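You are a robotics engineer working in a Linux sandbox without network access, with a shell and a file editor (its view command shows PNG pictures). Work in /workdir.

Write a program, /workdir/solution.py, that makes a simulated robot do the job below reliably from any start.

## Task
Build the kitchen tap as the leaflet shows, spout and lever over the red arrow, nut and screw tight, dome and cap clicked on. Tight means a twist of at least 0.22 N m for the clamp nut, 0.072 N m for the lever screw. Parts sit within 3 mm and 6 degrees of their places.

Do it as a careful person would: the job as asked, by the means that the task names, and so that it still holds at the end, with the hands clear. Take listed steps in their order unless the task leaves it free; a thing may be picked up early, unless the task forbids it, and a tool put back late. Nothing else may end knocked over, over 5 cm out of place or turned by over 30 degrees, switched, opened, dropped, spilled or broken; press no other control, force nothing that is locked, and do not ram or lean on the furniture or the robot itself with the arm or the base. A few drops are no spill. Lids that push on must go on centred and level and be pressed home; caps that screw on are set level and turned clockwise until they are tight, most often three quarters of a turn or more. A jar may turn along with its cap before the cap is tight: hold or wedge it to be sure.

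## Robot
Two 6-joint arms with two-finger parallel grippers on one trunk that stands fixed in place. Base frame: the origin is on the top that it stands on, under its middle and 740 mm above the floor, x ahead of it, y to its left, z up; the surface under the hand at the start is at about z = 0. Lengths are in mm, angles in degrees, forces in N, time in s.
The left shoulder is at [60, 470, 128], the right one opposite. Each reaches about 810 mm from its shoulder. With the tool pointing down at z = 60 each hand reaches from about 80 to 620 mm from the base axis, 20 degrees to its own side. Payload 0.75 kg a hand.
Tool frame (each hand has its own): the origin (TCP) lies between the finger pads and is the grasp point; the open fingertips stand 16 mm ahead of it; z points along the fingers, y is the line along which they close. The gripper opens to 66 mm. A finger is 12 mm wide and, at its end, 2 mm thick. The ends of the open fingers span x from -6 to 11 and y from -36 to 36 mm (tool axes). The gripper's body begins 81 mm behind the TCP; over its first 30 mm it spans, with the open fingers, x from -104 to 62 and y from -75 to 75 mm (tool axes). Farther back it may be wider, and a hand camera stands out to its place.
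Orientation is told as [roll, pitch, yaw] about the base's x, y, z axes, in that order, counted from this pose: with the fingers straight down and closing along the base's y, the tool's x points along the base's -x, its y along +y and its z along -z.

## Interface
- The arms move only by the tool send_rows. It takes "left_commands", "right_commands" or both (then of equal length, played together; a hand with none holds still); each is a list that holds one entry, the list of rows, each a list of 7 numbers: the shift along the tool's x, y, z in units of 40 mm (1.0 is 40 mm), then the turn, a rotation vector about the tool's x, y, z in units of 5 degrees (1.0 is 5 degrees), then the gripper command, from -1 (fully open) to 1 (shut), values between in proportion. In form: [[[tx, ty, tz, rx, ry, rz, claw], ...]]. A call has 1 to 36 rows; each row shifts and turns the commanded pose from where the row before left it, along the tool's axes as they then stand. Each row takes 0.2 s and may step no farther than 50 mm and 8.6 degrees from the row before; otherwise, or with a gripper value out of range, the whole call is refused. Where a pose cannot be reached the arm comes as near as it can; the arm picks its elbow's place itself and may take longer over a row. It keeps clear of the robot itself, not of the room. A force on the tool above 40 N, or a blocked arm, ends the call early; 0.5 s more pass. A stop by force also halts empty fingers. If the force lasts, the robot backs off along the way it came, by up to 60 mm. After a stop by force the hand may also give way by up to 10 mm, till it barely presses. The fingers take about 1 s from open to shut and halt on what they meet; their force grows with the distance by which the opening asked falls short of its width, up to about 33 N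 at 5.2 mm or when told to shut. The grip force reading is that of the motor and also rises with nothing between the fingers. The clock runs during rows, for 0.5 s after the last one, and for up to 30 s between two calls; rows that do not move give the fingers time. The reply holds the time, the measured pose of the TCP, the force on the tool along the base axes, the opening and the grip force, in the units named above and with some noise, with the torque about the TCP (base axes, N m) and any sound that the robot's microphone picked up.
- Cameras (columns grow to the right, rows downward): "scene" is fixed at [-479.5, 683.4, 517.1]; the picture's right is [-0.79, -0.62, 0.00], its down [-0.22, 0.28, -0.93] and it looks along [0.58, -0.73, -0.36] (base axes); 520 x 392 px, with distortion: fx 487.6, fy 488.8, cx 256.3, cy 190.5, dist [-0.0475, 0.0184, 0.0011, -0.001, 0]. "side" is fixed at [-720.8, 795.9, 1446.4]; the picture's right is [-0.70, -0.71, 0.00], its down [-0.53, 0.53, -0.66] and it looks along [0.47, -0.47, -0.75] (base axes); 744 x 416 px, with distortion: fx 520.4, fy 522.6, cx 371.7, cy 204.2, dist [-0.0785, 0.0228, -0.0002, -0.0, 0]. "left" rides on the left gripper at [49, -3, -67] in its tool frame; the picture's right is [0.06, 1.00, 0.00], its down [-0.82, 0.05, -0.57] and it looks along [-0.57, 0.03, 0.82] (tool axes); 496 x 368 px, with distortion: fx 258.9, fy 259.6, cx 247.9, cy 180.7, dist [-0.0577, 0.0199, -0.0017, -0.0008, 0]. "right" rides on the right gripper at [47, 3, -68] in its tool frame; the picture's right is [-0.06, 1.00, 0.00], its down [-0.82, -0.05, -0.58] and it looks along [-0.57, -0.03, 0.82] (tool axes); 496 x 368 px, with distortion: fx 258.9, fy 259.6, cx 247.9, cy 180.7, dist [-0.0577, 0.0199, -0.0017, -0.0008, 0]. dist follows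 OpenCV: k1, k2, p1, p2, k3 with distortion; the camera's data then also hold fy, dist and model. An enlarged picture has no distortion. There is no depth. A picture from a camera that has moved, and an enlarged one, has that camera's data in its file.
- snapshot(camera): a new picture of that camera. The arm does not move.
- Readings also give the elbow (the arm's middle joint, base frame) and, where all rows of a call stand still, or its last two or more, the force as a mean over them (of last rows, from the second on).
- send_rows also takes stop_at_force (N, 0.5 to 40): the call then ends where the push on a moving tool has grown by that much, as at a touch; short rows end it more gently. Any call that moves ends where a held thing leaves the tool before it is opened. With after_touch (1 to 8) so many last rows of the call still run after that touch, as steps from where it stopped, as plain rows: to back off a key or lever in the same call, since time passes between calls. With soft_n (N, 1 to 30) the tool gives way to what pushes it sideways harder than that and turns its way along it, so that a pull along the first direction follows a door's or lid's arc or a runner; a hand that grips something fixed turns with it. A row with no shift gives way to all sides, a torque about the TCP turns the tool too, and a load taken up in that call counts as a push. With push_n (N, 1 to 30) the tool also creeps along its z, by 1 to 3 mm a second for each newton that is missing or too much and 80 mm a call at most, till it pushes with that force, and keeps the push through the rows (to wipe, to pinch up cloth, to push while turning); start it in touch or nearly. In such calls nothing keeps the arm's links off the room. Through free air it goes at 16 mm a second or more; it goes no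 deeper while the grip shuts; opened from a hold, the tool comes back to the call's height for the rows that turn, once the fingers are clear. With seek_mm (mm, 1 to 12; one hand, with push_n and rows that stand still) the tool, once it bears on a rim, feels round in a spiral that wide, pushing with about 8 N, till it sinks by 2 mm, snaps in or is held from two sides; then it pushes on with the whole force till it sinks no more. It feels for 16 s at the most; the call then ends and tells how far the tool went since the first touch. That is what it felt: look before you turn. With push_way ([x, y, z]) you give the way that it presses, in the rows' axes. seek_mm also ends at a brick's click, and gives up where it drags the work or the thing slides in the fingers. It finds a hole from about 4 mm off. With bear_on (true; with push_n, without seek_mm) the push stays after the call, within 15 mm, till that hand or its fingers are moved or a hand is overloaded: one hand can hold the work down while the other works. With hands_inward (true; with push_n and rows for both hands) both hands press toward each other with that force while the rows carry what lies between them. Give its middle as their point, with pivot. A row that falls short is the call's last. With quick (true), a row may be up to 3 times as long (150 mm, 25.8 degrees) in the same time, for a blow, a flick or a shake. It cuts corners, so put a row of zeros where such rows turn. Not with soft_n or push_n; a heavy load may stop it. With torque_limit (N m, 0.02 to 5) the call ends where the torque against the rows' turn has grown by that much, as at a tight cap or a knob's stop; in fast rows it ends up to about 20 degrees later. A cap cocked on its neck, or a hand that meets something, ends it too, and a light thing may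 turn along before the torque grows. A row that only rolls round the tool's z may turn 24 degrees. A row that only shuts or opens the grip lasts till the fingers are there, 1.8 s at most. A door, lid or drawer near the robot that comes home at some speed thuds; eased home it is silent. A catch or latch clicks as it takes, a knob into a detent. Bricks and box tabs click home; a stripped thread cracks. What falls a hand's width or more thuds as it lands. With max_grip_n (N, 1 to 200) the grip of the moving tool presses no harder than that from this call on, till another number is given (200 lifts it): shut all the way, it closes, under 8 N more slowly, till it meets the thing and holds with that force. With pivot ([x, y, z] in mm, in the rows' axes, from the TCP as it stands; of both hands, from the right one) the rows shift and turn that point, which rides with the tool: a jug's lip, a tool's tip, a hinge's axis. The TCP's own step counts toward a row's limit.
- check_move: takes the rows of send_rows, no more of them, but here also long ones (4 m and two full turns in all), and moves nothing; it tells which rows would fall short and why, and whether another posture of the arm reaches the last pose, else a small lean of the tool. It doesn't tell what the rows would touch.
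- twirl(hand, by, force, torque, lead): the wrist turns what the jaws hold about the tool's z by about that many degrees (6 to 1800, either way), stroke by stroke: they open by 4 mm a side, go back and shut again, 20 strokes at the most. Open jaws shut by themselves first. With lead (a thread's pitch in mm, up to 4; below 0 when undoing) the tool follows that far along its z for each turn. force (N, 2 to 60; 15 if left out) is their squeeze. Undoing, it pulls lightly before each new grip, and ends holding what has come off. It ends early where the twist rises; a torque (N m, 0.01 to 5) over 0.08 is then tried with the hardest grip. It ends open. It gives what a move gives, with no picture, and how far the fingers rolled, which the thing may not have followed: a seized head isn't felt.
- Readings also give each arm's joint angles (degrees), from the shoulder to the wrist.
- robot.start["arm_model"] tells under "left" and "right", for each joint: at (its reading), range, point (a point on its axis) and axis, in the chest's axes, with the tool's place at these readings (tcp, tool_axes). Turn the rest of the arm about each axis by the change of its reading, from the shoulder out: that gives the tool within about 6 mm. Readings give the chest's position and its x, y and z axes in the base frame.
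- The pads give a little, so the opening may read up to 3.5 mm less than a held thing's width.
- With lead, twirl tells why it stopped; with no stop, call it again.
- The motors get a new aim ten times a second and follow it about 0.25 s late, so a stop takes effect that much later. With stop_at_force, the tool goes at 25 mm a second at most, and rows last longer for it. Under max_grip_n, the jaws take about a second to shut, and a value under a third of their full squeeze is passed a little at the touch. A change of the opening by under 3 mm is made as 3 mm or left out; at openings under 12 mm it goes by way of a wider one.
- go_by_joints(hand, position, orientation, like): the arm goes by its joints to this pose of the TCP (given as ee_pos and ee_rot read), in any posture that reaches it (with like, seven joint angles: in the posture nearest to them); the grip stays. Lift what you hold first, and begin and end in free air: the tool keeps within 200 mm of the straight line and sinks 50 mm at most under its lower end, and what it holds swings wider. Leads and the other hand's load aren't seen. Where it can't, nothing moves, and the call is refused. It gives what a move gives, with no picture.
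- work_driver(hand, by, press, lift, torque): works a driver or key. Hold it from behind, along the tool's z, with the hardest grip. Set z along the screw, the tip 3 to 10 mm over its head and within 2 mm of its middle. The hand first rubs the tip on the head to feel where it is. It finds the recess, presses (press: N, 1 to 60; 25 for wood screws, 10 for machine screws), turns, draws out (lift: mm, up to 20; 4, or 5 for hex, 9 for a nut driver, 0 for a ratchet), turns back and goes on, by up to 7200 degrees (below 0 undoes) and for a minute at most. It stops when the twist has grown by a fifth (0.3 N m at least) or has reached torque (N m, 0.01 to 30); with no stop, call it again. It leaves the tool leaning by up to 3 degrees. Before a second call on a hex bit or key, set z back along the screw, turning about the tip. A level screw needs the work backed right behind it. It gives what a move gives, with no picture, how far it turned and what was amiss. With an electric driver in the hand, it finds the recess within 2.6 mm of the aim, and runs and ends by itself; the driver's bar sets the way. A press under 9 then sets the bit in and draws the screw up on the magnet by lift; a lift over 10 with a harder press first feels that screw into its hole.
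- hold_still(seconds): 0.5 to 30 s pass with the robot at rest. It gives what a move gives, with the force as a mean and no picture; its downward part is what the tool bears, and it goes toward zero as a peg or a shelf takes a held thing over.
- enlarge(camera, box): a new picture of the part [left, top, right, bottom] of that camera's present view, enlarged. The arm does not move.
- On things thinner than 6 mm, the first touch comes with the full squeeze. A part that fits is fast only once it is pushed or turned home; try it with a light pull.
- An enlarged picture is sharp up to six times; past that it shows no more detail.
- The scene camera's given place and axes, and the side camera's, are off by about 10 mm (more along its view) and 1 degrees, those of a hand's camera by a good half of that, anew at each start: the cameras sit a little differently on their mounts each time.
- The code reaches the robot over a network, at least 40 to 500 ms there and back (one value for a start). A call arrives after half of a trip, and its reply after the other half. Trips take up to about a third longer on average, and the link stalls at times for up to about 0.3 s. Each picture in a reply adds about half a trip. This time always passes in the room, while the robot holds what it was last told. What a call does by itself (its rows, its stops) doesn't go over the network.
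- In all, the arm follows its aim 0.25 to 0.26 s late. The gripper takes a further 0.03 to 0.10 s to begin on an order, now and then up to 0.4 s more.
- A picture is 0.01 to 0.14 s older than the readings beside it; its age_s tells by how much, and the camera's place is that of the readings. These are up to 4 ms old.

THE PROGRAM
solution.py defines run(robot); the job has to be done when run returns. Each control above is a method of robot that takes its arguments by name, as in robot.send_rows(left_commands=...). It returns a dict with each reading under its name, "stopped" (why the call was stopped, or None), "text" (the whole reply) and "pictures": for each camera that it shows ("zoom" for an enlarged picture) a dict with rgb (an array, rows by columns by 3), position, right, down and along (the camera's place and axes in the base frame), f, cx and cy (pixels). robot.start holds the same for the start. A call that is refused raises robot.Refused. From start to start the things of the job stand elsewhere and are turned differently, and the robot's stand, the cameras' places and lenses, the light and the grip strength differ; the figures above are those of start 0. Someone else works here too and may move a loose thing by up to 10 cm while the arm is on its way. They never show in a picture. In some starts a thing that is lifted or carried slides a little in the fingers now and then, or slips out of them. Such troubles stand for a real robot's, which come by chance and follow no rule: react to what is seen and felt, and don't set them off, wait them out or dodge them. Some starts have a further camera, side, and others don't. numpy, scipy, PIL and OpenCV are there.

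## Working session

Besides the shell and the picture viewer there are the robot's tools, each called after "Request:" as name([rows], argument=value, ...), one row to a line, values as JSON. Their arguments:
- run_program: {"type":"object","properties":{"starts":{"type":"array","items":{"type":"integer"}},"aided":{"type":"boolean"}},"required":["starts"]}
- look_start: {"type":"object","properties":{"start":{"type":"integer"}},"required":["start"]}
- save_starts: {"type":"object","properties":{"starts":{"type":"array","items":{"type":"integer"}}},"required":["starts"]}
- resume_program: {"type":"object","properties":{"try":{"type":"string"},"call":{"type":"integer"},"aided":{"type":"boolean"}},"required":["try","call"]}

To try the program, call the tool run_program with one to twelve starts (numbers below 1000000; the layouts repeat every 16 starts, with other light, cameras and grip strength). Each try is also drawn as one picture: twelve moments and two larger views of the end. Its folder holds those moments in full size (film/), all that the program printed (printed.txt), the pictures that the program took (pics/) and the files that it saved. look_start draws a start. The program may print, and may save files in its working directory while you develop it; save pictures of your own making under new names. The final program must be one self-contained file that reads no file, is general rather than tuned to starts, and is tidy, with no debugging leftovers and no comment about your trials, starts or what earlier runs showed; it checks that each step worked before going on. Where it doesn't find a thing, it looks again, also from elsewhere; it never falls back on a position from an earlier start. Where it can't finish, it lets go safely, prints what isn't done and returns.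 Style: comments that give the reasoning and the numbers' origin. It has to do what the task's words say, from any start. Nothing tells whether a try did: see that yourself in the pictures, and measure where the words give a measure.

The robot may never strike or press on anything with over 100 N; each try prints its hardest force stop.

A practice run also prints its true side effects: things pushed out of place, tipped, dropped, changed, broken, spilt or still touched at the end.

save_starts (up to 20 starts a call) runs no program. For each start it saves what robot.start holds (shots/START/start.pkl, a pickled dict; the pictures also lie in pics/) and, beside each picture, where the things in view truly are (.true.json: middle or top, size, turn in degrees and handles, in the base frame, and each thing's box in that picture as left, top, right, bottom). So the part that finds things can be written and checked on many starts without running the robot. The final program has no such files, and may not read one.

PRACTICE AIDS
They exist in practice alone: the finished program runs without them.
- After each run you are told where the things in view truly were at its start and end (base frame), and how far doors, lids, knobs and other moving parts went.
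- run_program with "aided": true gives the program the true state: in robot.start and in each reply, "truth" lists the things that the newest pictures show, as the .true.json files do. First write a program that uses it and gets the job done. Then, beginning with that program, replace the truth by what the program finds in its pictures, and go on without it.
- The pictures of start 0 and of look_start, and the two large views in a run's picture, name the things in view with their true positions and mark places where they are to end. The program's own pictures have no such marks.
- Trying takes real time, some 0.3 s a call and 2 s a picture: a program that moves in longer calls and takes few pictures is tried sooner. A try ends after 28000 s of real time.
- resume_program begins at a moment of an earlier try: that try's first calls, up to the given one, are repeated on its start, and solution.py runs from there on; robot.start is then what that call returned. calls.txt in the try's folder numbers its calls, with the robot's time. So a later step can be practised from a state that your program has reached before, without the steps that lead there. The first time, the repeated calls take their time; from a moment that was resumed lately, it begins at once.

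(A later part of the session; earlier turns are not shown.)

```bash
cd /workdir && ls && wc -l src/*.py dev/*.py
```

```text
build.py
dev
mont.py
pics
runs
shots
solution.py
src
start0
v
    12 src/00_head.py
    89 src/10_geometry.py
    60 src/20_chain.py
   232 src/30_arm.py
   220 src/40_vision.py
    65 src/45_shapes.py
   178 src/46_parts.py
   113 src/50_calib.py
    97 src/60_room.py
   118 src/70_cell.py
    31 src/75_survey.py
   168 src/80_handling.py
   190 src/90_job.py
    27 dev/aid.py
    85 dev/base0.py
    93 dev/dbg.py
    32 dev/dims.py
    26 dev/e1.py
    14 dev/e2.py
    28 dev/e3.py
    13 dev/e4.py
    31 dev/e5.py
     2 dev/ed.py
    28 dev/feas.py
    21 dev/jt.py
  1573 dev/lib.py
    28 dev/off.py
    32 dev/ol.py
    15 dev/plot.py
    23 dev/pv.py
    38 dev/smoke.py
    93 dev/st1.py
    20 dev/st2.py
    51 dev/st3.py
    26 dev/tr.py
     3 dev/x1.py
    26 dev/x2.py
    14 dev/x3.py
  3915 total
```

```bash
cd /workdir && cat src/00_head.py src/10_geometry.py src/20_chain.py src/30_arm.py
```

```text
"""Builds the kitchen tap."""
import collections
import copy
import functools
import itertools
import math

import cv2
import numpy as np
from scipy import ndimage
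from scipy.spatial import cKDTree
from scipy.spatial.transform import Rotation


# ---------------------------------------------------------------- geometry
# Poses are 4x4 matrices, lengths mm, angles degrees.

X, Y, Z = np.eye(3)


def unit(v):
    return v / np.maximum(np.linalg.norm(v, axis=-1, keepdims=True), 1e-9)


def wrap(angle, period=360):
    return (angle + period / 2) % period - period / 2


def rot(vector):
    return cv2.Rodrigues(np.radians(np.asarray(vector, float)))[0]


def rotvec(matrix):
    sine = (matrix[[2, 0, 1], [1, 2, 0]] - matrix[[1, 2, 0], [2, 0, 1]]) / 2
    size = max(math.sqrt(sine @ sine), 1e-12)
    return sine / size * math.degrees(math.atan2(size, (matrix[:3, :3].trace() - 1) / 2))


def pose(rotation=np.eye(3), place=(0, 0, 0)):
    result = np.eye(4)
    result[:3, :3], result[:3, 3] = rotation, place
    return result


def shift(place):
    return pose(place=place)


def turn(vector):
    return pose(rot(vector))


def inv(T):
    return pose(T[:3, :3].T, -T[:3, :3].T @ T[:3, 3])


def apply(T, points):
    return np.asarray(points, float) @ T[:3, :3].T + T[:3, 3]


def from_six(six):
    return pose(rot(six[:3]), six[3:])


def to_six(T):
    return np.r_[rotvec(T), T[:3, 3]]


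def heading(T):
    return math.degrees(math.atan2(T[1, 0], T[0, 0]))


def lean(T):
    return math.degrees(math.acos(np.clip(T[2, 2], -1, 1)))


def compass(angles):
    a = np.radians(angles)
    return np.stack([np.cos(a), np.sin(a), np.zeros_like(a)], -1)


def cross(a, b):
    """np.cross for single vectors, without its overhead."""
    return np.array([a[1] * b[2] - a[2] * b[1], a[2] * b[0] - a[0] * b[2], a[0] * b[1] - a[1] * b[0]])


def swing(axis, a, b):
    """The angle about an axis that takes a towards b."""
    return math.degrees(math.atan2(axis @ cross(a, b), a @ b - (a @ axis) * (b @ axis)))


def jacobian(function, x, step=1e-3):
    value = function(x)
    return value, np.array([(function(x + e * step) - value) / step for e in np.eye(len(x))]).T


DOWN = turn(180 * Y)  # the tool's orientation at roll, pitch, yaw = 0


class Trouble(Exception):
    """A step did not work out; its caller may try again in another way."""


# ---------------------------------------------------------------- kinematics

JOINTS = [0, 1, 3, 4, 5, 6]  # the third of the seven reported angles is a dummy


class Chain:
    """An arm as its motors report it: waist, shoulder, elbow and a spherical wrist."""

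    def __init__(self, start, side):
        model = start["arm_model"][side]
        chest = pose(np.array(start["chest axes"]).T, start["chest position"])
        self.home = np.array(model["at"])[JOINTS]
        self.low, self.high = np.array(model["range"])[JOINTS].T
        self.points = apply(chest, np.array(model["point"])[JOINTS])
        self.axes = unit(np.array(model["axis"])[JOINTS] @ chest[:3, :3].T)
        tool = chest @ pose(np.array(model["tool_axes"]).T, model["tcp"])
        self.tool = pose(Rotation.from_matrix(tool[:3, :3]).as_matrix(), tool[:3, 3])
        self.shoulder = self.points[1]
        self.wrist_in_tool = apply(inv(self.tool), self.points[4])

    def links(self, q):
        """How each link has moved since the start."""
        moved, result = np.eye(4), []
        for axis, point, angle in zip(self.axes, self.points, q - self.home):
            R = rot(axis * angle)
            moved = moved @ pose(R, point - R @ point)
            result.append(moved)
        return result

    def forward(self, q):
        return self.links(q)[-1] @ self.tool

    def inverse(self, T):
        """Joint angles for a pose, elbow up and wrist unflipped; None beyond reach."""
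        a = self.axes
        upper, fore = self.points[2] - self.shoulder, self.points[4] - self.points[2]
        wrist = apply(T, self.wrist_in_tool) - self.shoulder
        bend = (wrist @ wrist - upper @ upper - fore @ fore) / (2 * math.sqrt((upper @ upper) * (fore @ fore)))
        if abs(bend) > 1:
            return None
        d = np.zeros(6)
        d[0] = swing(a[0], upper + fore, wrist)
        d[2] = math.degrees(math.acos(bend)) - swing(a[2], upper, fore)
        waist, elbow = rot(a[0] * d[0]), rot(a[2] * d[2])
        d[1] = swing(a[1], upper + elbow @ fore, waist.T @ wrist)
        rest = (waist @ rot(a[1] * d[1]) @ elbow).T @ T[:3, :3] @ self.tool[:3, :3].T
        d[4] = math.degrees(math.acos(np.clip(a[3] @ rest @ self.tool[:3, 2], -1, 1)))
        at_home = swing(a[4], a[3], self.tool[:3, 2])
        d[4] = math.copysign(d[4], at_home) - at_home
        pitch = rot(a[4] * d[4])
        d[3] = swing(a[3], pitch @ a[5], rest @ a[5])
        d[5] = swing(a[5], a[4], (rot(a[3] * d[3]) @ pitch).T @ rest @ a[4])
        return wrap(self.home + d)

    def allows(self, q, spare=3.0):
        """Inside the joint ranges, and off the straight elbow (11 degrees) and the straight wrist."""
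        return (q is not None and (q > self.low + spare).all() and (q < self.high - spare).all()
                and q[2] > 18 and q[4] > 14)


# ---------------------------------------------------------------- one arm

# What the readings do not know: the base's tilt and shift, the six joints' zero errors, and the
# camera's tilt and shift on its mount. These are their likely sizes, from the robot's description.
ERROR_SPREAD = np.array([0.6] * 3 + [4.0] * 3 + [1.2, 1.0, 1.0, 3.0, 2.5, 3.0] + [0.6] * 3 + [6, 6, 12])
FULL_OPENING = 66.0
SHOULDER = np.eye(6)[1]
TOUCH = 6.5  # friction alone makes Fz read up to 4 N while the hand sinks
TIP = np.array([3.7, 0, 15.8])  # midway between the fingertips, which end a little off the tool's axis


def camera_pose(picture):
    axes = np.array([picture["right"], picture["down"], picture["along"]]).T
    return pose(Rotation.from_matrix(axes).as_matrix(), picture["position"])


class Arm:
    """Moves one arm by true poses. q holds the joint angles as read, aim those commanded."""

    def __init__(self, robot, side):
        self.robot, self.side = robot, side
        self.chain = Chain(robot.start, side)
        self.lens = robot.start["pictures"][side]
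        self.told_mount = inv(self.chain.tool) @ camera_pose(self.lens)
        self.set_errors(np.zeros(len(ERROR_SPREAD)))
        self.heard, self.slipped = "", False
        self.read(robot.start)
        self.aim = self.q.copy()
        self.opening = FULL_OPENING
        self.part, self.held = None, None  # what is in the fingers, and its pose in the tool's frame

    def set_errors(self, errors):
        self.errors = errors
        self.base = shift(self.chain.shoulder) @ from_six(errors[:6]) @ shift(-self.chain.shoulder)
        self.zeros = errors[6:12]
        self.mount = self.told_mount @ from_six(errors[12:])

    def tool_at(self, q):
        return self.base @ self.chain.forward(q + self.zeros)

    @property
    def tool(self):
        return self.tool_at(self.q)

    @property
    def clicked(self):
        return "snap" in self.heard or "click" in self.heard

    @property
    def holding(self):
        return self.part is not None and not self.slipped and abs(self.width + 1 - self.part.span) < 4

    @property
    def twist(self):
        """The torque against a clockwise turn. About the tool's own axis, only the last joint's friction shows."""
        return -self.moment @ self.chain.forward(self.q)[:3, 2]

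    def solve(self, T, spare=3.0):
        """Joint readings at which the tool truly has this pose, or None."""
        q = self.chain.inverse(inv(self.base) @ T)
        q = None if q is None else q - self.zeros
        return q if self.chain.allows(q, spare) else None

    def joints_from(self, told):
        """Poses are reported finer than joint angles, except where the elbow is nearly straight."""
        q = self.chain.inverse(told)
        return q if q is not None and np.abs(q - self.q).max() < 3 else self.q

    def joints_of(self, picture):
        return self.joints_from(camera_pose(picture) @ inv(self.told_mount))

    def read(self, reply):
        side = self.side
        self.q = np.array(reply[side + "_joint angles"])[JOINTS]
        attitude = Rotation.from_euler("xyz", reply[side + "_ee_rot"], degrees=True).as_matrix()
        self.q = self.joints_from(pose(attitude, reply[side + "_ee_pos"]) @ DOWN)
        self.force = np.array(reply.get(side + "_mean force", reply[side + "_force"]))
        self.moment = np.array(reply[side + "_moment"])
        self.width = reply[side + "_width"]
        self.heard += reply.get("heard", "")

    def steps(self, path):
        poses = [self.chain.forward(q) for q in path]
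        return np.array([to_six(inv(a) @ b) for a, b in zip(poses, poses[1:])])

    def send(self, aims, speed=40.0, rest=0, **options):
        """Command a line of joint angles at so many mm a row. Returns why it ended early, or None."""
        path = [self.aim]
        for aim in aims:
            last = path[-1]
            turns, shifts = np.linalg.norm(self.steps(np.linspace(last, aim, 9)).reshape(8, 2, 3), axis=2).max(0) * 8
            size = max(shifts, 5.5 * turns, 5.5 * np.abs(aim - last).max())
            count = max(1, math.ceil(size / speed))  # 40 mm go with 7.3 degrees, under a row's 50 and 8.6
            path += list(np.linspace(last, aim, count + 1)[1:])
        return self.play(self.steps(path + [path[-1]] * rest), path[-1], **options)

    def play(self, steps, aim, **options):
        claw = 1 - 2 * self.opening / FULL_OPENING
        rows = [np.r_[step[3:] / 40, step[:3] / 5, claw].tolist() for step in steps]
        for first in range(0, len(rows), 36):
            reply = self.robot.send_rows(**{self.side + "_commands": [rows[first:first + 36]]}, **options)
            self.read(reply)
            why = reply["stopped"] or ("out of reach" if "out of reach" in reply["text"] else None)
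            if why:
                self.aim = self.q.copy()  # the robot does the same
                self.slipped |= "left the tool" in why
                return why
        self.aim = aim
        return None

    def roll(self, angle, step=20, **options):
        """Turn the last joint alone, clockwise as seen along the fingers; its reading then falls."""
        count = max(1, math.ceil(abs(angle) / step))
        return self.play([np.r_[0, 0, angle / count, 0, 0, 0]] * count, self.aim - np.eye(6)[5] * angle, **options)

    def hoist(self, q):
        """A command that leaves the tool no lower than q has it, whichever way the shoulder came."""
        return q - SHOULDER * math.hypot(*(apply(self.tool_at(q), self.chain.wrist_in_tool) - self.chain.shoulder)[:2]) / 200

    def follow(self, path):
        """Go through these joint angles, in free air."""
        why = self.send([self.hoist(q) for q in path], 28 if self.part else 40)
        if why:
            raise Trouble(f"the {self.side} arm was stopped on its way: {why}")

    def levers(self, point):
        """How the tool turns and a point of it moves for a degree of each joint."""
        at, columns = apply(self.tool, point), []
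        for link, axis, on_axis in zip(self.chain.links(self.q + self.zeros), self.chain.axes, self.chain.points):
            axis = (self.base @ link)[:3, :3] @ axis
            columns.append(np.r_[axis, np.radians(cross(axis, at - apply(self.base @ link, on_axis)))])
        return np.array(columns).T

    def change_for(self, move, twist=(0, 0, 0), point=TIP):
        """The change of joint angles that shifts a point of the tool and turns the tool about it."""
        at = apply(self.tool, point)
        now, then = (self.chain.inverse(inv(self.base) @ T @ self.tool)
                     for T in (np.eye(4), shift(at + move) @ turn(twist) @ shift(-at)))
        if now is None or then is None:
            raise Trouble(f"the {self.side} arm is at the end of its reach")
        return wrap(then - now)

    def nudge(self, move, twist=(0, 0, 0), point=TIP, speed=6.0):
        """A fine move that never takes the shoulder back.

        On the forward side of its play the shoulder's friction bears a push; on the other side
        it gives way at once and tilts the tool.
        """
        change = self.change_for(move, twist, point)
        if change[1] < 0:
            levers = self.levers(point) * np.c_[[1, 1, 1, 2, 2, 0.5]]
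            change = np.insert(np.linalg.lstsq(np.delete(levers, 1, 1), levers @ change, rcond=None)[0], 1, 0)
        change[1] += max(0, self.q[1] - self.aim[1] - 0.4)
        return self.send([self.aim + change], speed)

    def miss(self, T, point=TIP):
        return apply(T, point) - apply(self.tool, point), rotvec(T @ inv(self.tool))

    def settle(self, T, point=TIP, across=0.5, upright=2.0, tries=14):
        """Come down on a pose from above, till a point of the tool is within so many mm of its place."""
        for _ in range(tries):
            move, twist = self.miss(T, point)
            if math.hypot(*move[:2]) < across and move[2] > -upright and np.linalg.norm(twist) < 0.6 + across / 2:
                return True
            gain = 0.8 if move[2] < -8 else 0.55
            move[2] = min(0, move[2] + 1.2)  # the arm creeps on by that much
            if self.nudge(move * gain, twist * gain, point) or self.force[2] > 2 * TOUCH:
                raise Trouble(f"the {self.side} hand met something on its way down")
        return False

    def sink(self, T, point, step, force):
        """Lower a point of the tool onto its place in T, or till Fz reads that force. Returns the mm left."""
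        behind = 0.0
        while True:
            move, twist = self.miss(T, point)
            if move[2] > -0.5 or self.force[2] > force or behind > 4 + force / 2:
                return -move[2]
            down = min(step, 0.3 - move[2])
            aside = (move - move.clip(-0.2, 0.2)).clip(-1.2, 1.2) / 2  # a stuck joint that is pushed on jumps
            if self.nudge(np.r_[aside[:2], -down], twist.clip(-1, 1) * 0.3, point):
                return -self.miss(T, point)[0][2]
            behind = max(0.0, 0.9 * behind + down - (self.miss(T, point)[0][2] - move[2]))

    def press(self, point, force):
        """Bear straight down till Fz reads that force. Shoulder and elbow give about 0.25 degrees per N m."""
        for _ in range(12):
            if self.force[2] > force - 1 or self.clicked:
                break
            torques = -np.degrees(self.levers(point)[5]) / 1000 * min(6, force - self.force[2])
            if self.send([self.aim + torques * [0, 0.12, 0.25, 0, 0, 0]], 4):
                break

    def relax(self):
        """Stop pushing; otherwise the hand would plunge as the fingers open."""
        self.send([self.q - 0.6 * SHOULDER], 6)

    def lift(self, rise):
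        path = raised(self, self.q, self.tool[2, 3] + rise, 12)
        return self.send([self.hoist(q) for q in path[1:]], 14)

    def grip(self, opening, rest=3, **options):
        self.opening = float(np.clip(opening, 0, FULL_OPENING))
        self.send([], rest=rest, **options)

    def resync(self):
        """After the robot's own routines the command is unknown; only this call sets it outright."""
        aim = self.q - 0.6 * SHOULDER
        T = self.chain.forward(aim)
        attitude = Rotation.from_matrix((T @ DOWN)[:3, :3]).as_euler("xyz", degrees=True)
        self.read(self.robot.go_by_joints(hand=self.side, position=T[:3, 3].tolist(), orientation=attitude.tolist(),
                                          like=np.insert(aim, 2, 0).tolist()))
        self.aim = aim

    def picture(self, low, high):
        """An enlarged picture of the view between two corners, given as shares of its size."""
        box = np.round(np.array([low, high]) * self.lens["rgb"].shape[1::-1]).astype(int)
        return View(self, self.robot.enlarge(camera=self.side, box=box.ravel().tolist())["pictures"]["zoom"])

    def look(self, points, margin=10.0):
        """A picture enlarged on these points, with a margin in mm."""
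        size = np.array(self.lens["rgb"].shape[1::-1])
        seen = apply(inv(self.tool @ self.mount), np.atleast_2d(points))
        depth = np.maximum(seen[:, 2:], 20)
        flat = seen[:, :2] / depth
        flat = flat * (1 + self.lens["dist"][0] * np.minimum((flat ** 2).sum(1, keepdims=True), 1))
        at, pad = [self.lens["cx"], self.lens["cy"]] + self.lens["f"] * flat, self.lens["f"] * margin / depth
        low, high = ((at - pad).min(0) / size).clip(0, 1), ((at + pad).max(0) / size).clip(0, 1)
        half = max((high - low).max(), 1 / 6) / 2  # no detail is gained past six times
        middle = np.clip((low + high) / 2, half, 1 - half)
        return self.picture(middle - half, middle + half)
```

```bash
cd /workdir && cat src/40_vision.py src/45_shapes.py
```

```text
# ---------------------------------------------------------------- fitting outlines to pictures

# An edge is told by a step in one mix of red, green and blue, which is higher inside the thing.
# Chrome takes any colour, so there a step of any kind counts.
ANY = np.zeros(3)
RED = np.array([1.0, -1.0, 0.0])
YELLOW = np.array([0.5, 0.5, -1.0])
PALE = np.array([0.7, 0.3, 0.0])
DARK = np.array([0.0, -0.4, -0.6])
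BLUE = np.array([-1.0, -0.3, 0.8])
DIRECTIONS = 12  # edge directions told apart in coarse searches


class View:
    """One undistorted picture of a hand camera, with the joint angles at which it was taken."""

    def __init__(self, arm, picture):
        self.arm, self.q, self.width = arm, arm.joints_of(picture), arm.width
        self.part, self.held = arm.part, arm.held
        self.rgb = np.ascontiguousarray(picture["rgb"])
        self.f, self.centre = picture["f"], np.array([picture["cx"], picture["cy"]])
        self.size = np.array(self.rgb.shape[1::-1])

    @property
    def camera(self):
        """Worked out anew each time, so that old pictures gain from a later calibration."""
        return self.arm.tool_at(self.q) @ self.arm.mount

    def pixels(self, in_camera):
        return self.centre + self.f * in_camera[..., :2] / np.maximum(in_camera[..., 2:], 1.0)

    def project(self, points):
        return self.pixels(apply(inv(self.camera), points))

    def rays(self, pixels):
        flat = (np.asarray(pixels, float) - self.centre) / self.f
        return unit(np.concatenate([flat, np.ones_like(flat[..., :1])], -1) @ self.camera[:3, :3].T)

    def on_level(self, pixels, height):
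        eye, rays = self.camera[:3, 3], self.rays(pixels)
        return eye + rays * (height - eye[2]) / np.minimum(rays[..., 2:], -1e-3)

    def shows(self, pixels, border=3):
        return ((pixels > border) & (pixels < self.size - 1 - border)).all(-1)

    def reduced(self, point, scale):
        """The same view shrunk, if need be, till a pixel is so many mm at that point."""
        factor = np.linalg.norm(point - self.camera[:3, 3]) / (self.f * scale)
        if factor > 0.9:
            return self
        small = copy.copy(self)
        small.rgb = cv2.resize(self.rgb, None, fx=factor, fy=factor, interpolation=cv2.INTER_AREA)
        small.f, small.centre = self.f * factor, (self.centre + 0.5) * factor - 0.5
        small.size = np.array(small.rgb.shape[1::-1])
        return small

    def smooth(self):
        return cv2.GaussianBlur(self.rgb.astype(np.float32), (0, 0), 0.8)

    def mask_of(self, solids):
        """The pixels covered by convex solids, each given by points in the camera's frame."""
        mask = np.zeros(self.rgb.shape[:2], np.uint8)
        for solid in solids:
            corners = np.clip(self.pixels(solid), -5000, 5000)
            cv2.fillConvexPoly(mask, cv2.convexHull(np.round(corners).astype(np.int32)), 1)
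        return mask

    def fingers(self, sought=None):
        """The pixels hidden by the fingers, and by what they hold unless that is the part sought."""
        solids = finger_solids(self.width)
        if self.part and self.part is not sought:
            solids += [apply(self.held, solid) for solid in self.part.solids]
        mask = self.mask_of([apply(inv(self.arm.mount), solid) for solid in solids])
        return cv2.dilate(mask, np.ones((7, 7), np.uint8))


class Outline:
    """Points along a thing's visible edges: place, direction, outward side and kind of edge."""

    def __init__(self):
        self.rows = np.zeros((0, 4, 3))

    def add(self, points, along, outward, mix):
        self.rows = np.concatenate([self.rows, np.stack(np.broadcast_arrays(points, along, outward, mix), 1)])

    def line(self, a, b, outward, mix, count):
        a, b = np.asarray(a, float), np.asarray(b, float)
        self.add(a + (b - a) * np.linspace(0.12, 0.88, count)[:, None], unit(b - a), outward, mix)

    def circle(self, radius, height, mix, angles, outward=1):
        spokes = compass(angles)
        self.add(spokes * radius + Z * height, compass(angles + 90), spokes * outward, mix)

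    def flanks(self, radius, low, high, eye, mix, count):
        """The two lines along which an upright cylinder turns away from the eye."""
        distance = math.hypot(*eye[:2])
        if distance > 1.5 * radius:
            spread = math.degrees(math.acos(radius / distance))
            for spoke in compass(swing(Z, X, eye) + np.array([spread, -spread])):
                self.line(spoke * radius + Z * low, spoke * radius + Z * high, spoke, mix, count)

    def keep(self, which):
        self.rows = self.rows[which]
        return self

    @property
    def points(self):
        return self.rows[:, 0]


class Overlay:
    """An outline laid over one picture."""

    def __init__(self, view, camera, outline, hidden):
        self.view, self.to_camera, self.outline, self.hidden = view, inv(camera), outline, hidden
        self.image = view.smooth()
        self.slopes = np.stack([cv2.Sobel(self.image, cv2.CV_32F, *d, ksize=3) / 8 for d in ((1, 0), (0, 1))])
        # Most of any picture is plain, so the median slope is the camera's grain.
        self.grain = max(0.8, float(np.median(np.linalg.norm(self.slopes[0, ::3, ::3], axis=-1))))

    def lay(self, T):
        """Model points in sight, their pixels, outward normals in the picture and colour mixes."""
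        relative = self.to_camera @ T
        points, along, outward, mix = self.outline(inv(relative)[:3, 3]).rows.transpose(1, 0, 2)
        at, ahead, outside = (self.view.pixels(apply(relative, points + 0.1 * d)) for d in (0, along, outward))
        normals = unit(ahead - at)[:, ::-1] * [1, -1]
        normals *= np.where(((outside - at) * normals).sum(1, keepdims=True) < 0, -1, 1)
        seen = self.view.shows(at)
        columns, rows = np.round(at[seen]).astype(int).T
        seen[seen] = self.hidden[rows, columns] == 0
        return points[seen], at[seen], normals[seen], mix[seen]

    def edge_maps(self):
        """For each direction, how clearly (0 to 1) each pixel lies on an edge of that direction."""
        return edge_maps(self.slopes, self.grain) * (self.hidden == 0)

    def slide(self, T, reach):
        """The best place for the outline within reach (mm) across the line of sight, and its score."""
        points, at, normals, _ = self.lay(T)
        if len(at) < 12:
            return T, 0.0
        scale = apply(self.to_camera @ T, points.mean(0))[2] / self.view.f
        span = int(min(reach / scale, 150)) + 1
        votes = np.zeros((2 * span + 1, 2 * span + 1), np.float32)
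        for corner, direction in zip(np.round(at).astype(int) - span, direction_of(normals)):
            (left, top), (right, bottom) = np.maximum(corner, 0), np.minimum(corner + 2 * span + 1, self.view.size)
            votes[top - corner[1]:bottom - corner[1], left - corner[0]:right - corner[0]] += \
                self.edge_maps[direction, top:bottom, left:right]
        _, score, _, best = cv2.minMaxLoc(votes)
        return shift((np.array(best) - span) * scale @ self.to_camera[:2, :3]) @ T, score / (len(at) + 10)

    def match(self, T, reach):
        """For each model point, the likeliest edge within reach (pixels) along its normal."""
        points, at, normals, mix = self.lay(T)
        if not len(at):
            return points, at, normals, np.zeros(0)
        steps = np.arange(-reach - 3.5, reach + 3.6, 0.5)
        lines, aside = at[:, None] + normals[:, None] * steps[:, None], normals[:, None, ::-1] * [1.4, -1.4]
        colours = np.mean([cv2.remap(self.image, (lines + k * aside).astype(np.float32), None, cv2.INTER_LINEAR,
                                     borderMode=cv2.BORDER_REPLICATE) for k in (-1, 0, 1)], 0)  # evens out a thread
        fall = colours[:, :-2] - colours[:, 2:]
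        rise = np.where(mix.any(1)[:, None], 1.5 * np.einsum("nsc,nc->ns", fall, mix), np.linalg.norm(fall, axis=2))
        before, here, after, steps = rise[:, 4:-6], rise[:, 5:-5], rise[:, 6:-4], steps[6:-6]
        sharp = here - np.minimum(rise[:, :-10], rise[:, 10:]).clip(0)  # a shadow's slope goes on to both sides
        clarity = np.where((here >= before) & (here > after) & (sharp > 2.5 * self.grain) & (sharp > 0.3 * here),
                           sharp / (np.abs(sharp) + 8 * self.grain), 0)
        pick = np.arange(len(at)), (clarity * np.exp(-0.5 * (steps / reach) ** 2)).argmax(1)
        between = 0.25 * (before[pick] - after[pick]) / np.minimum(before[pick] - 2 * here[pick] + after[pick], -1e-6)
        offsets = steps[pick[1]] + np.clip(between, -0.5, 0.5)
        return points, at + normals * offsets[:, None], normals, clarity[pick]


def direction_of(normals):
    return np.round(np.arctan2(normals[..., 1], normals[..., 0]) / np.pi * DIRECTIONS).astype(int) % DIRECTIONS


def edge_maps(slopes, grain):
    xx, xy, yy = ((slopes[i] * slopes[j]).sum(-1) for i, j in ((0, 0), (0, 1), (1, 1)))
    energy = xx + yy + 1e-6
    # Dividing by the strongest slope nearby keeps a glaring edge as thin as a faint one.
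    clarity = np.sqrt(energy / (cv2.dilate(energy, np.ones((5, 5), np.uint8)) + (5 * grain) ** 2))
    maps = []
    for c, s, _ in compass(np.arange(DIRECTIONS) * 180 / DIRECTIONS).tolist():
        maps.append(clarity * ((c * c * xx + 2 * c * s * xy + s * s * yy) / energy) ** 4)
    return np.array(maps)


Fit = collections.namedtuple("Fit", "pose share count information")


def refine(overlays, T, expected, spread, reaches=(4, 3, 2, 1.5)):
    """Move a pose until its outline lies on the pictures' edges.

    spread tells how far (degrees about, mm along the bench's axes) it may be from the expected one.
    The result's share is the part of the outline in sight that found an edge.
    """
    def varied(six):
        return pose(rot(six[:3]) @ expected[:3, :3], expected[:3, 3] + six[3:])

    def misses(moved):
        return np.concatenate([((o.view.pixels(apply(o.to_camera @ moved, points)) - found) * normals).sum(1)
                               for o, (points, found, normals, _) in zip(overlays, matches)])

    x, prior = np.r_[rotvec(T @ inv(expected)), (T - expected)[:3, 3]], np.diag(1 / np.square(spread))
    for reach in reaches:
        matches = [overlay.match(varied(x), reach) for overlay in overlays]
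        clarity = np.concatenate([match[3] for match in matches])
        if len(clarity) < 12:
            return Fit(T, 0.0, 0, np.zeros((6, 6)))
        for _ in range(3):
            miss, slope = jacobian(lambda six: misses(varied(six)), x)
            weights = clarity / (1 + (miss / (0.3 * reach)) ** 2)
            x = x - np.linalg.solve(slope.T * weights @ slope + prior, slope.T @ (weights * miss) + prior @ x)
    T = varied(x)
    miss, slope = jacobian(lambda six: misses(T @ from_six(six)), np.zeros(6))
    hits = (np.abs(miss) < 1.0) & (clarity > 0)
    return Fit(T, hits.mean(), int(hits.sum()), slope[hits].T @ slope[hits])


# ---------------------------------------------------------------- the stand and the hand

# The stand's frame lies on the bench under the tap body, with x along the red arrow.
SLAB_TOP, SLAB_BACK, SLAB_FRONT, SLAB_SIDE, SLAB_BEVEL = 50.0, -74.5, 75.5, 55.0, 2.5
BODY_RADIUS, BODY_TOP = 20.5, 124.0
ARROW = np.c_[[67.1, 50.9, 50.9, 37.5, 37.5, 50.9, 50.9], [0, 16, 5.3, 5.3, -5.3, -5.3, -16], [SLAB_TOP] * 7]


def stand_outline(eye):
    outline = Outline()
    for a, b in zip(ARROW, np.roll(ARROW, -1, 0)):
        outline.line(a, b, cross(b - a, Z), RED, int(np.linalg.norm(b - a) / 2.4))
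    corners = np.array([(SLAB_FRONT, SLAB_SIDE, SLAB_TOP), (SLAB_BACK, SLAB_SIDE, SLAB_TOP),
                        (SLAB_BACK, -SLAB_SIDE, SLAB_TOP), (SLAB_FRONT, -SLAB_SIDE, SLAB_TOP)])
    for a, b in zip(corners, np.roll(corners, -1, 0)):
        outward = unit(cross(b - a, Z))
        behind = (a - eye) @ outward
        if behind > 0:  # only the far edges stand out against the bench
            bevel = SLAB_BEVEL * (outward if behind > eye[2] - SLAB_TOP else Z)
            outline.line(a - bevel, b - bevel, outward, PALE, 20)
    # Drop what the body hides: lines of sight that pass through it below its top.
    sight = outline.points[:, None] + (eye - outline.points)[:, None] * \
        np.linspace(0, (BODY_TOP + 2 - SLAB_TOP) / max(eye[2] - SLAB_TOP, 80), 30)[:, None]
    outline.keep(np.hypot(sight[..., 0], sight[..., 1]).min(1) > BODY_RADIUS + 2)
    outline.flanks(BODY_RADIUS, SLAB_TOP, BODY_TOP, eye, YELLOW, 16)
    facing = swing(Z, X, eye)
    spread = math.degrees(math.acos(min(1.0, BODY_RADIUS / math.hypot(*eye[:2]))))
    far_rim = facing + np.linspace(spread + 6, 354 - spread, 30)
    outline.circle(BODY_RADIUS, BODY_TOP, YELLOW, far_rim[np.abs(wrap(far_rim - 180)) > 16])  # but for the notch
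    if spread > 50:
        outline.circle(BODY_RADIUS, SLAB_TOP, YELLOW, facing + np.linspace(6 - spread, spread - 6, 20))
    return outline


# A fingertip ends 15.8 mm ahead of the TCP and spans x from -1.3 to 8.7, so its middle is off the tool's axis.
TIP_Z, TIP_FAR, TIP_NEAR, TIP_THICKNESS = 15.8, -1.3, 8.7, 1.6
FINGER_TAPER = [0.38, 0.2, 0.11, 0.42]  # growth per mm behind the tip: far side, camera side, inner face, back


def finger_section(width, back):
    """Corners of the +y finger some mm behind its tip: far inner, near inner, near outer, far outer."""
    far, near = TIP_FAR - FINGER_TAPER[0] * back, TIP_NEAR + FINGER_TAPER[1] * back
    inner = width / 2 + FINGER_TAPER[2] * back
    outer = width / 2 + TIP_THICKNESS + FINGER_TAPER[3] * min(back, 56)
    return np.c_[[far, near, near, far], [inner, inner, outer, outer], np.full(4, TIP_Z - back)]


def finger_solids(width):
    """Each finger as two convex pieces: the blade, and the knuckle beside the camera."""
    blade = np.vstack([finger_section(width, back) for back in (0, 56, 75)])
    knuckle = np.vstack([finger_section(width, 54), finger_section(width, 64) + 9 * X,
                         finger_section(width, 76) + 6 * X])
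    return [solid * [1, side, 1] for solid in (blade, knuckle) for side in (1, -1)]


def finger_outline(width):
    outline = Outline()
    for side in (1, -1):
        tip, root = (finger_section(width, back) * [1, side, 1] for back in (0, 14))
        outline.line(tip[0], tip[1], -side * Y, DARK, 14)
        outline.line(tip[0], root[0], -side * Y, DARK, 14)
        outline.line(tip[2], root[2], X, DARK, 14)
    return outline
```

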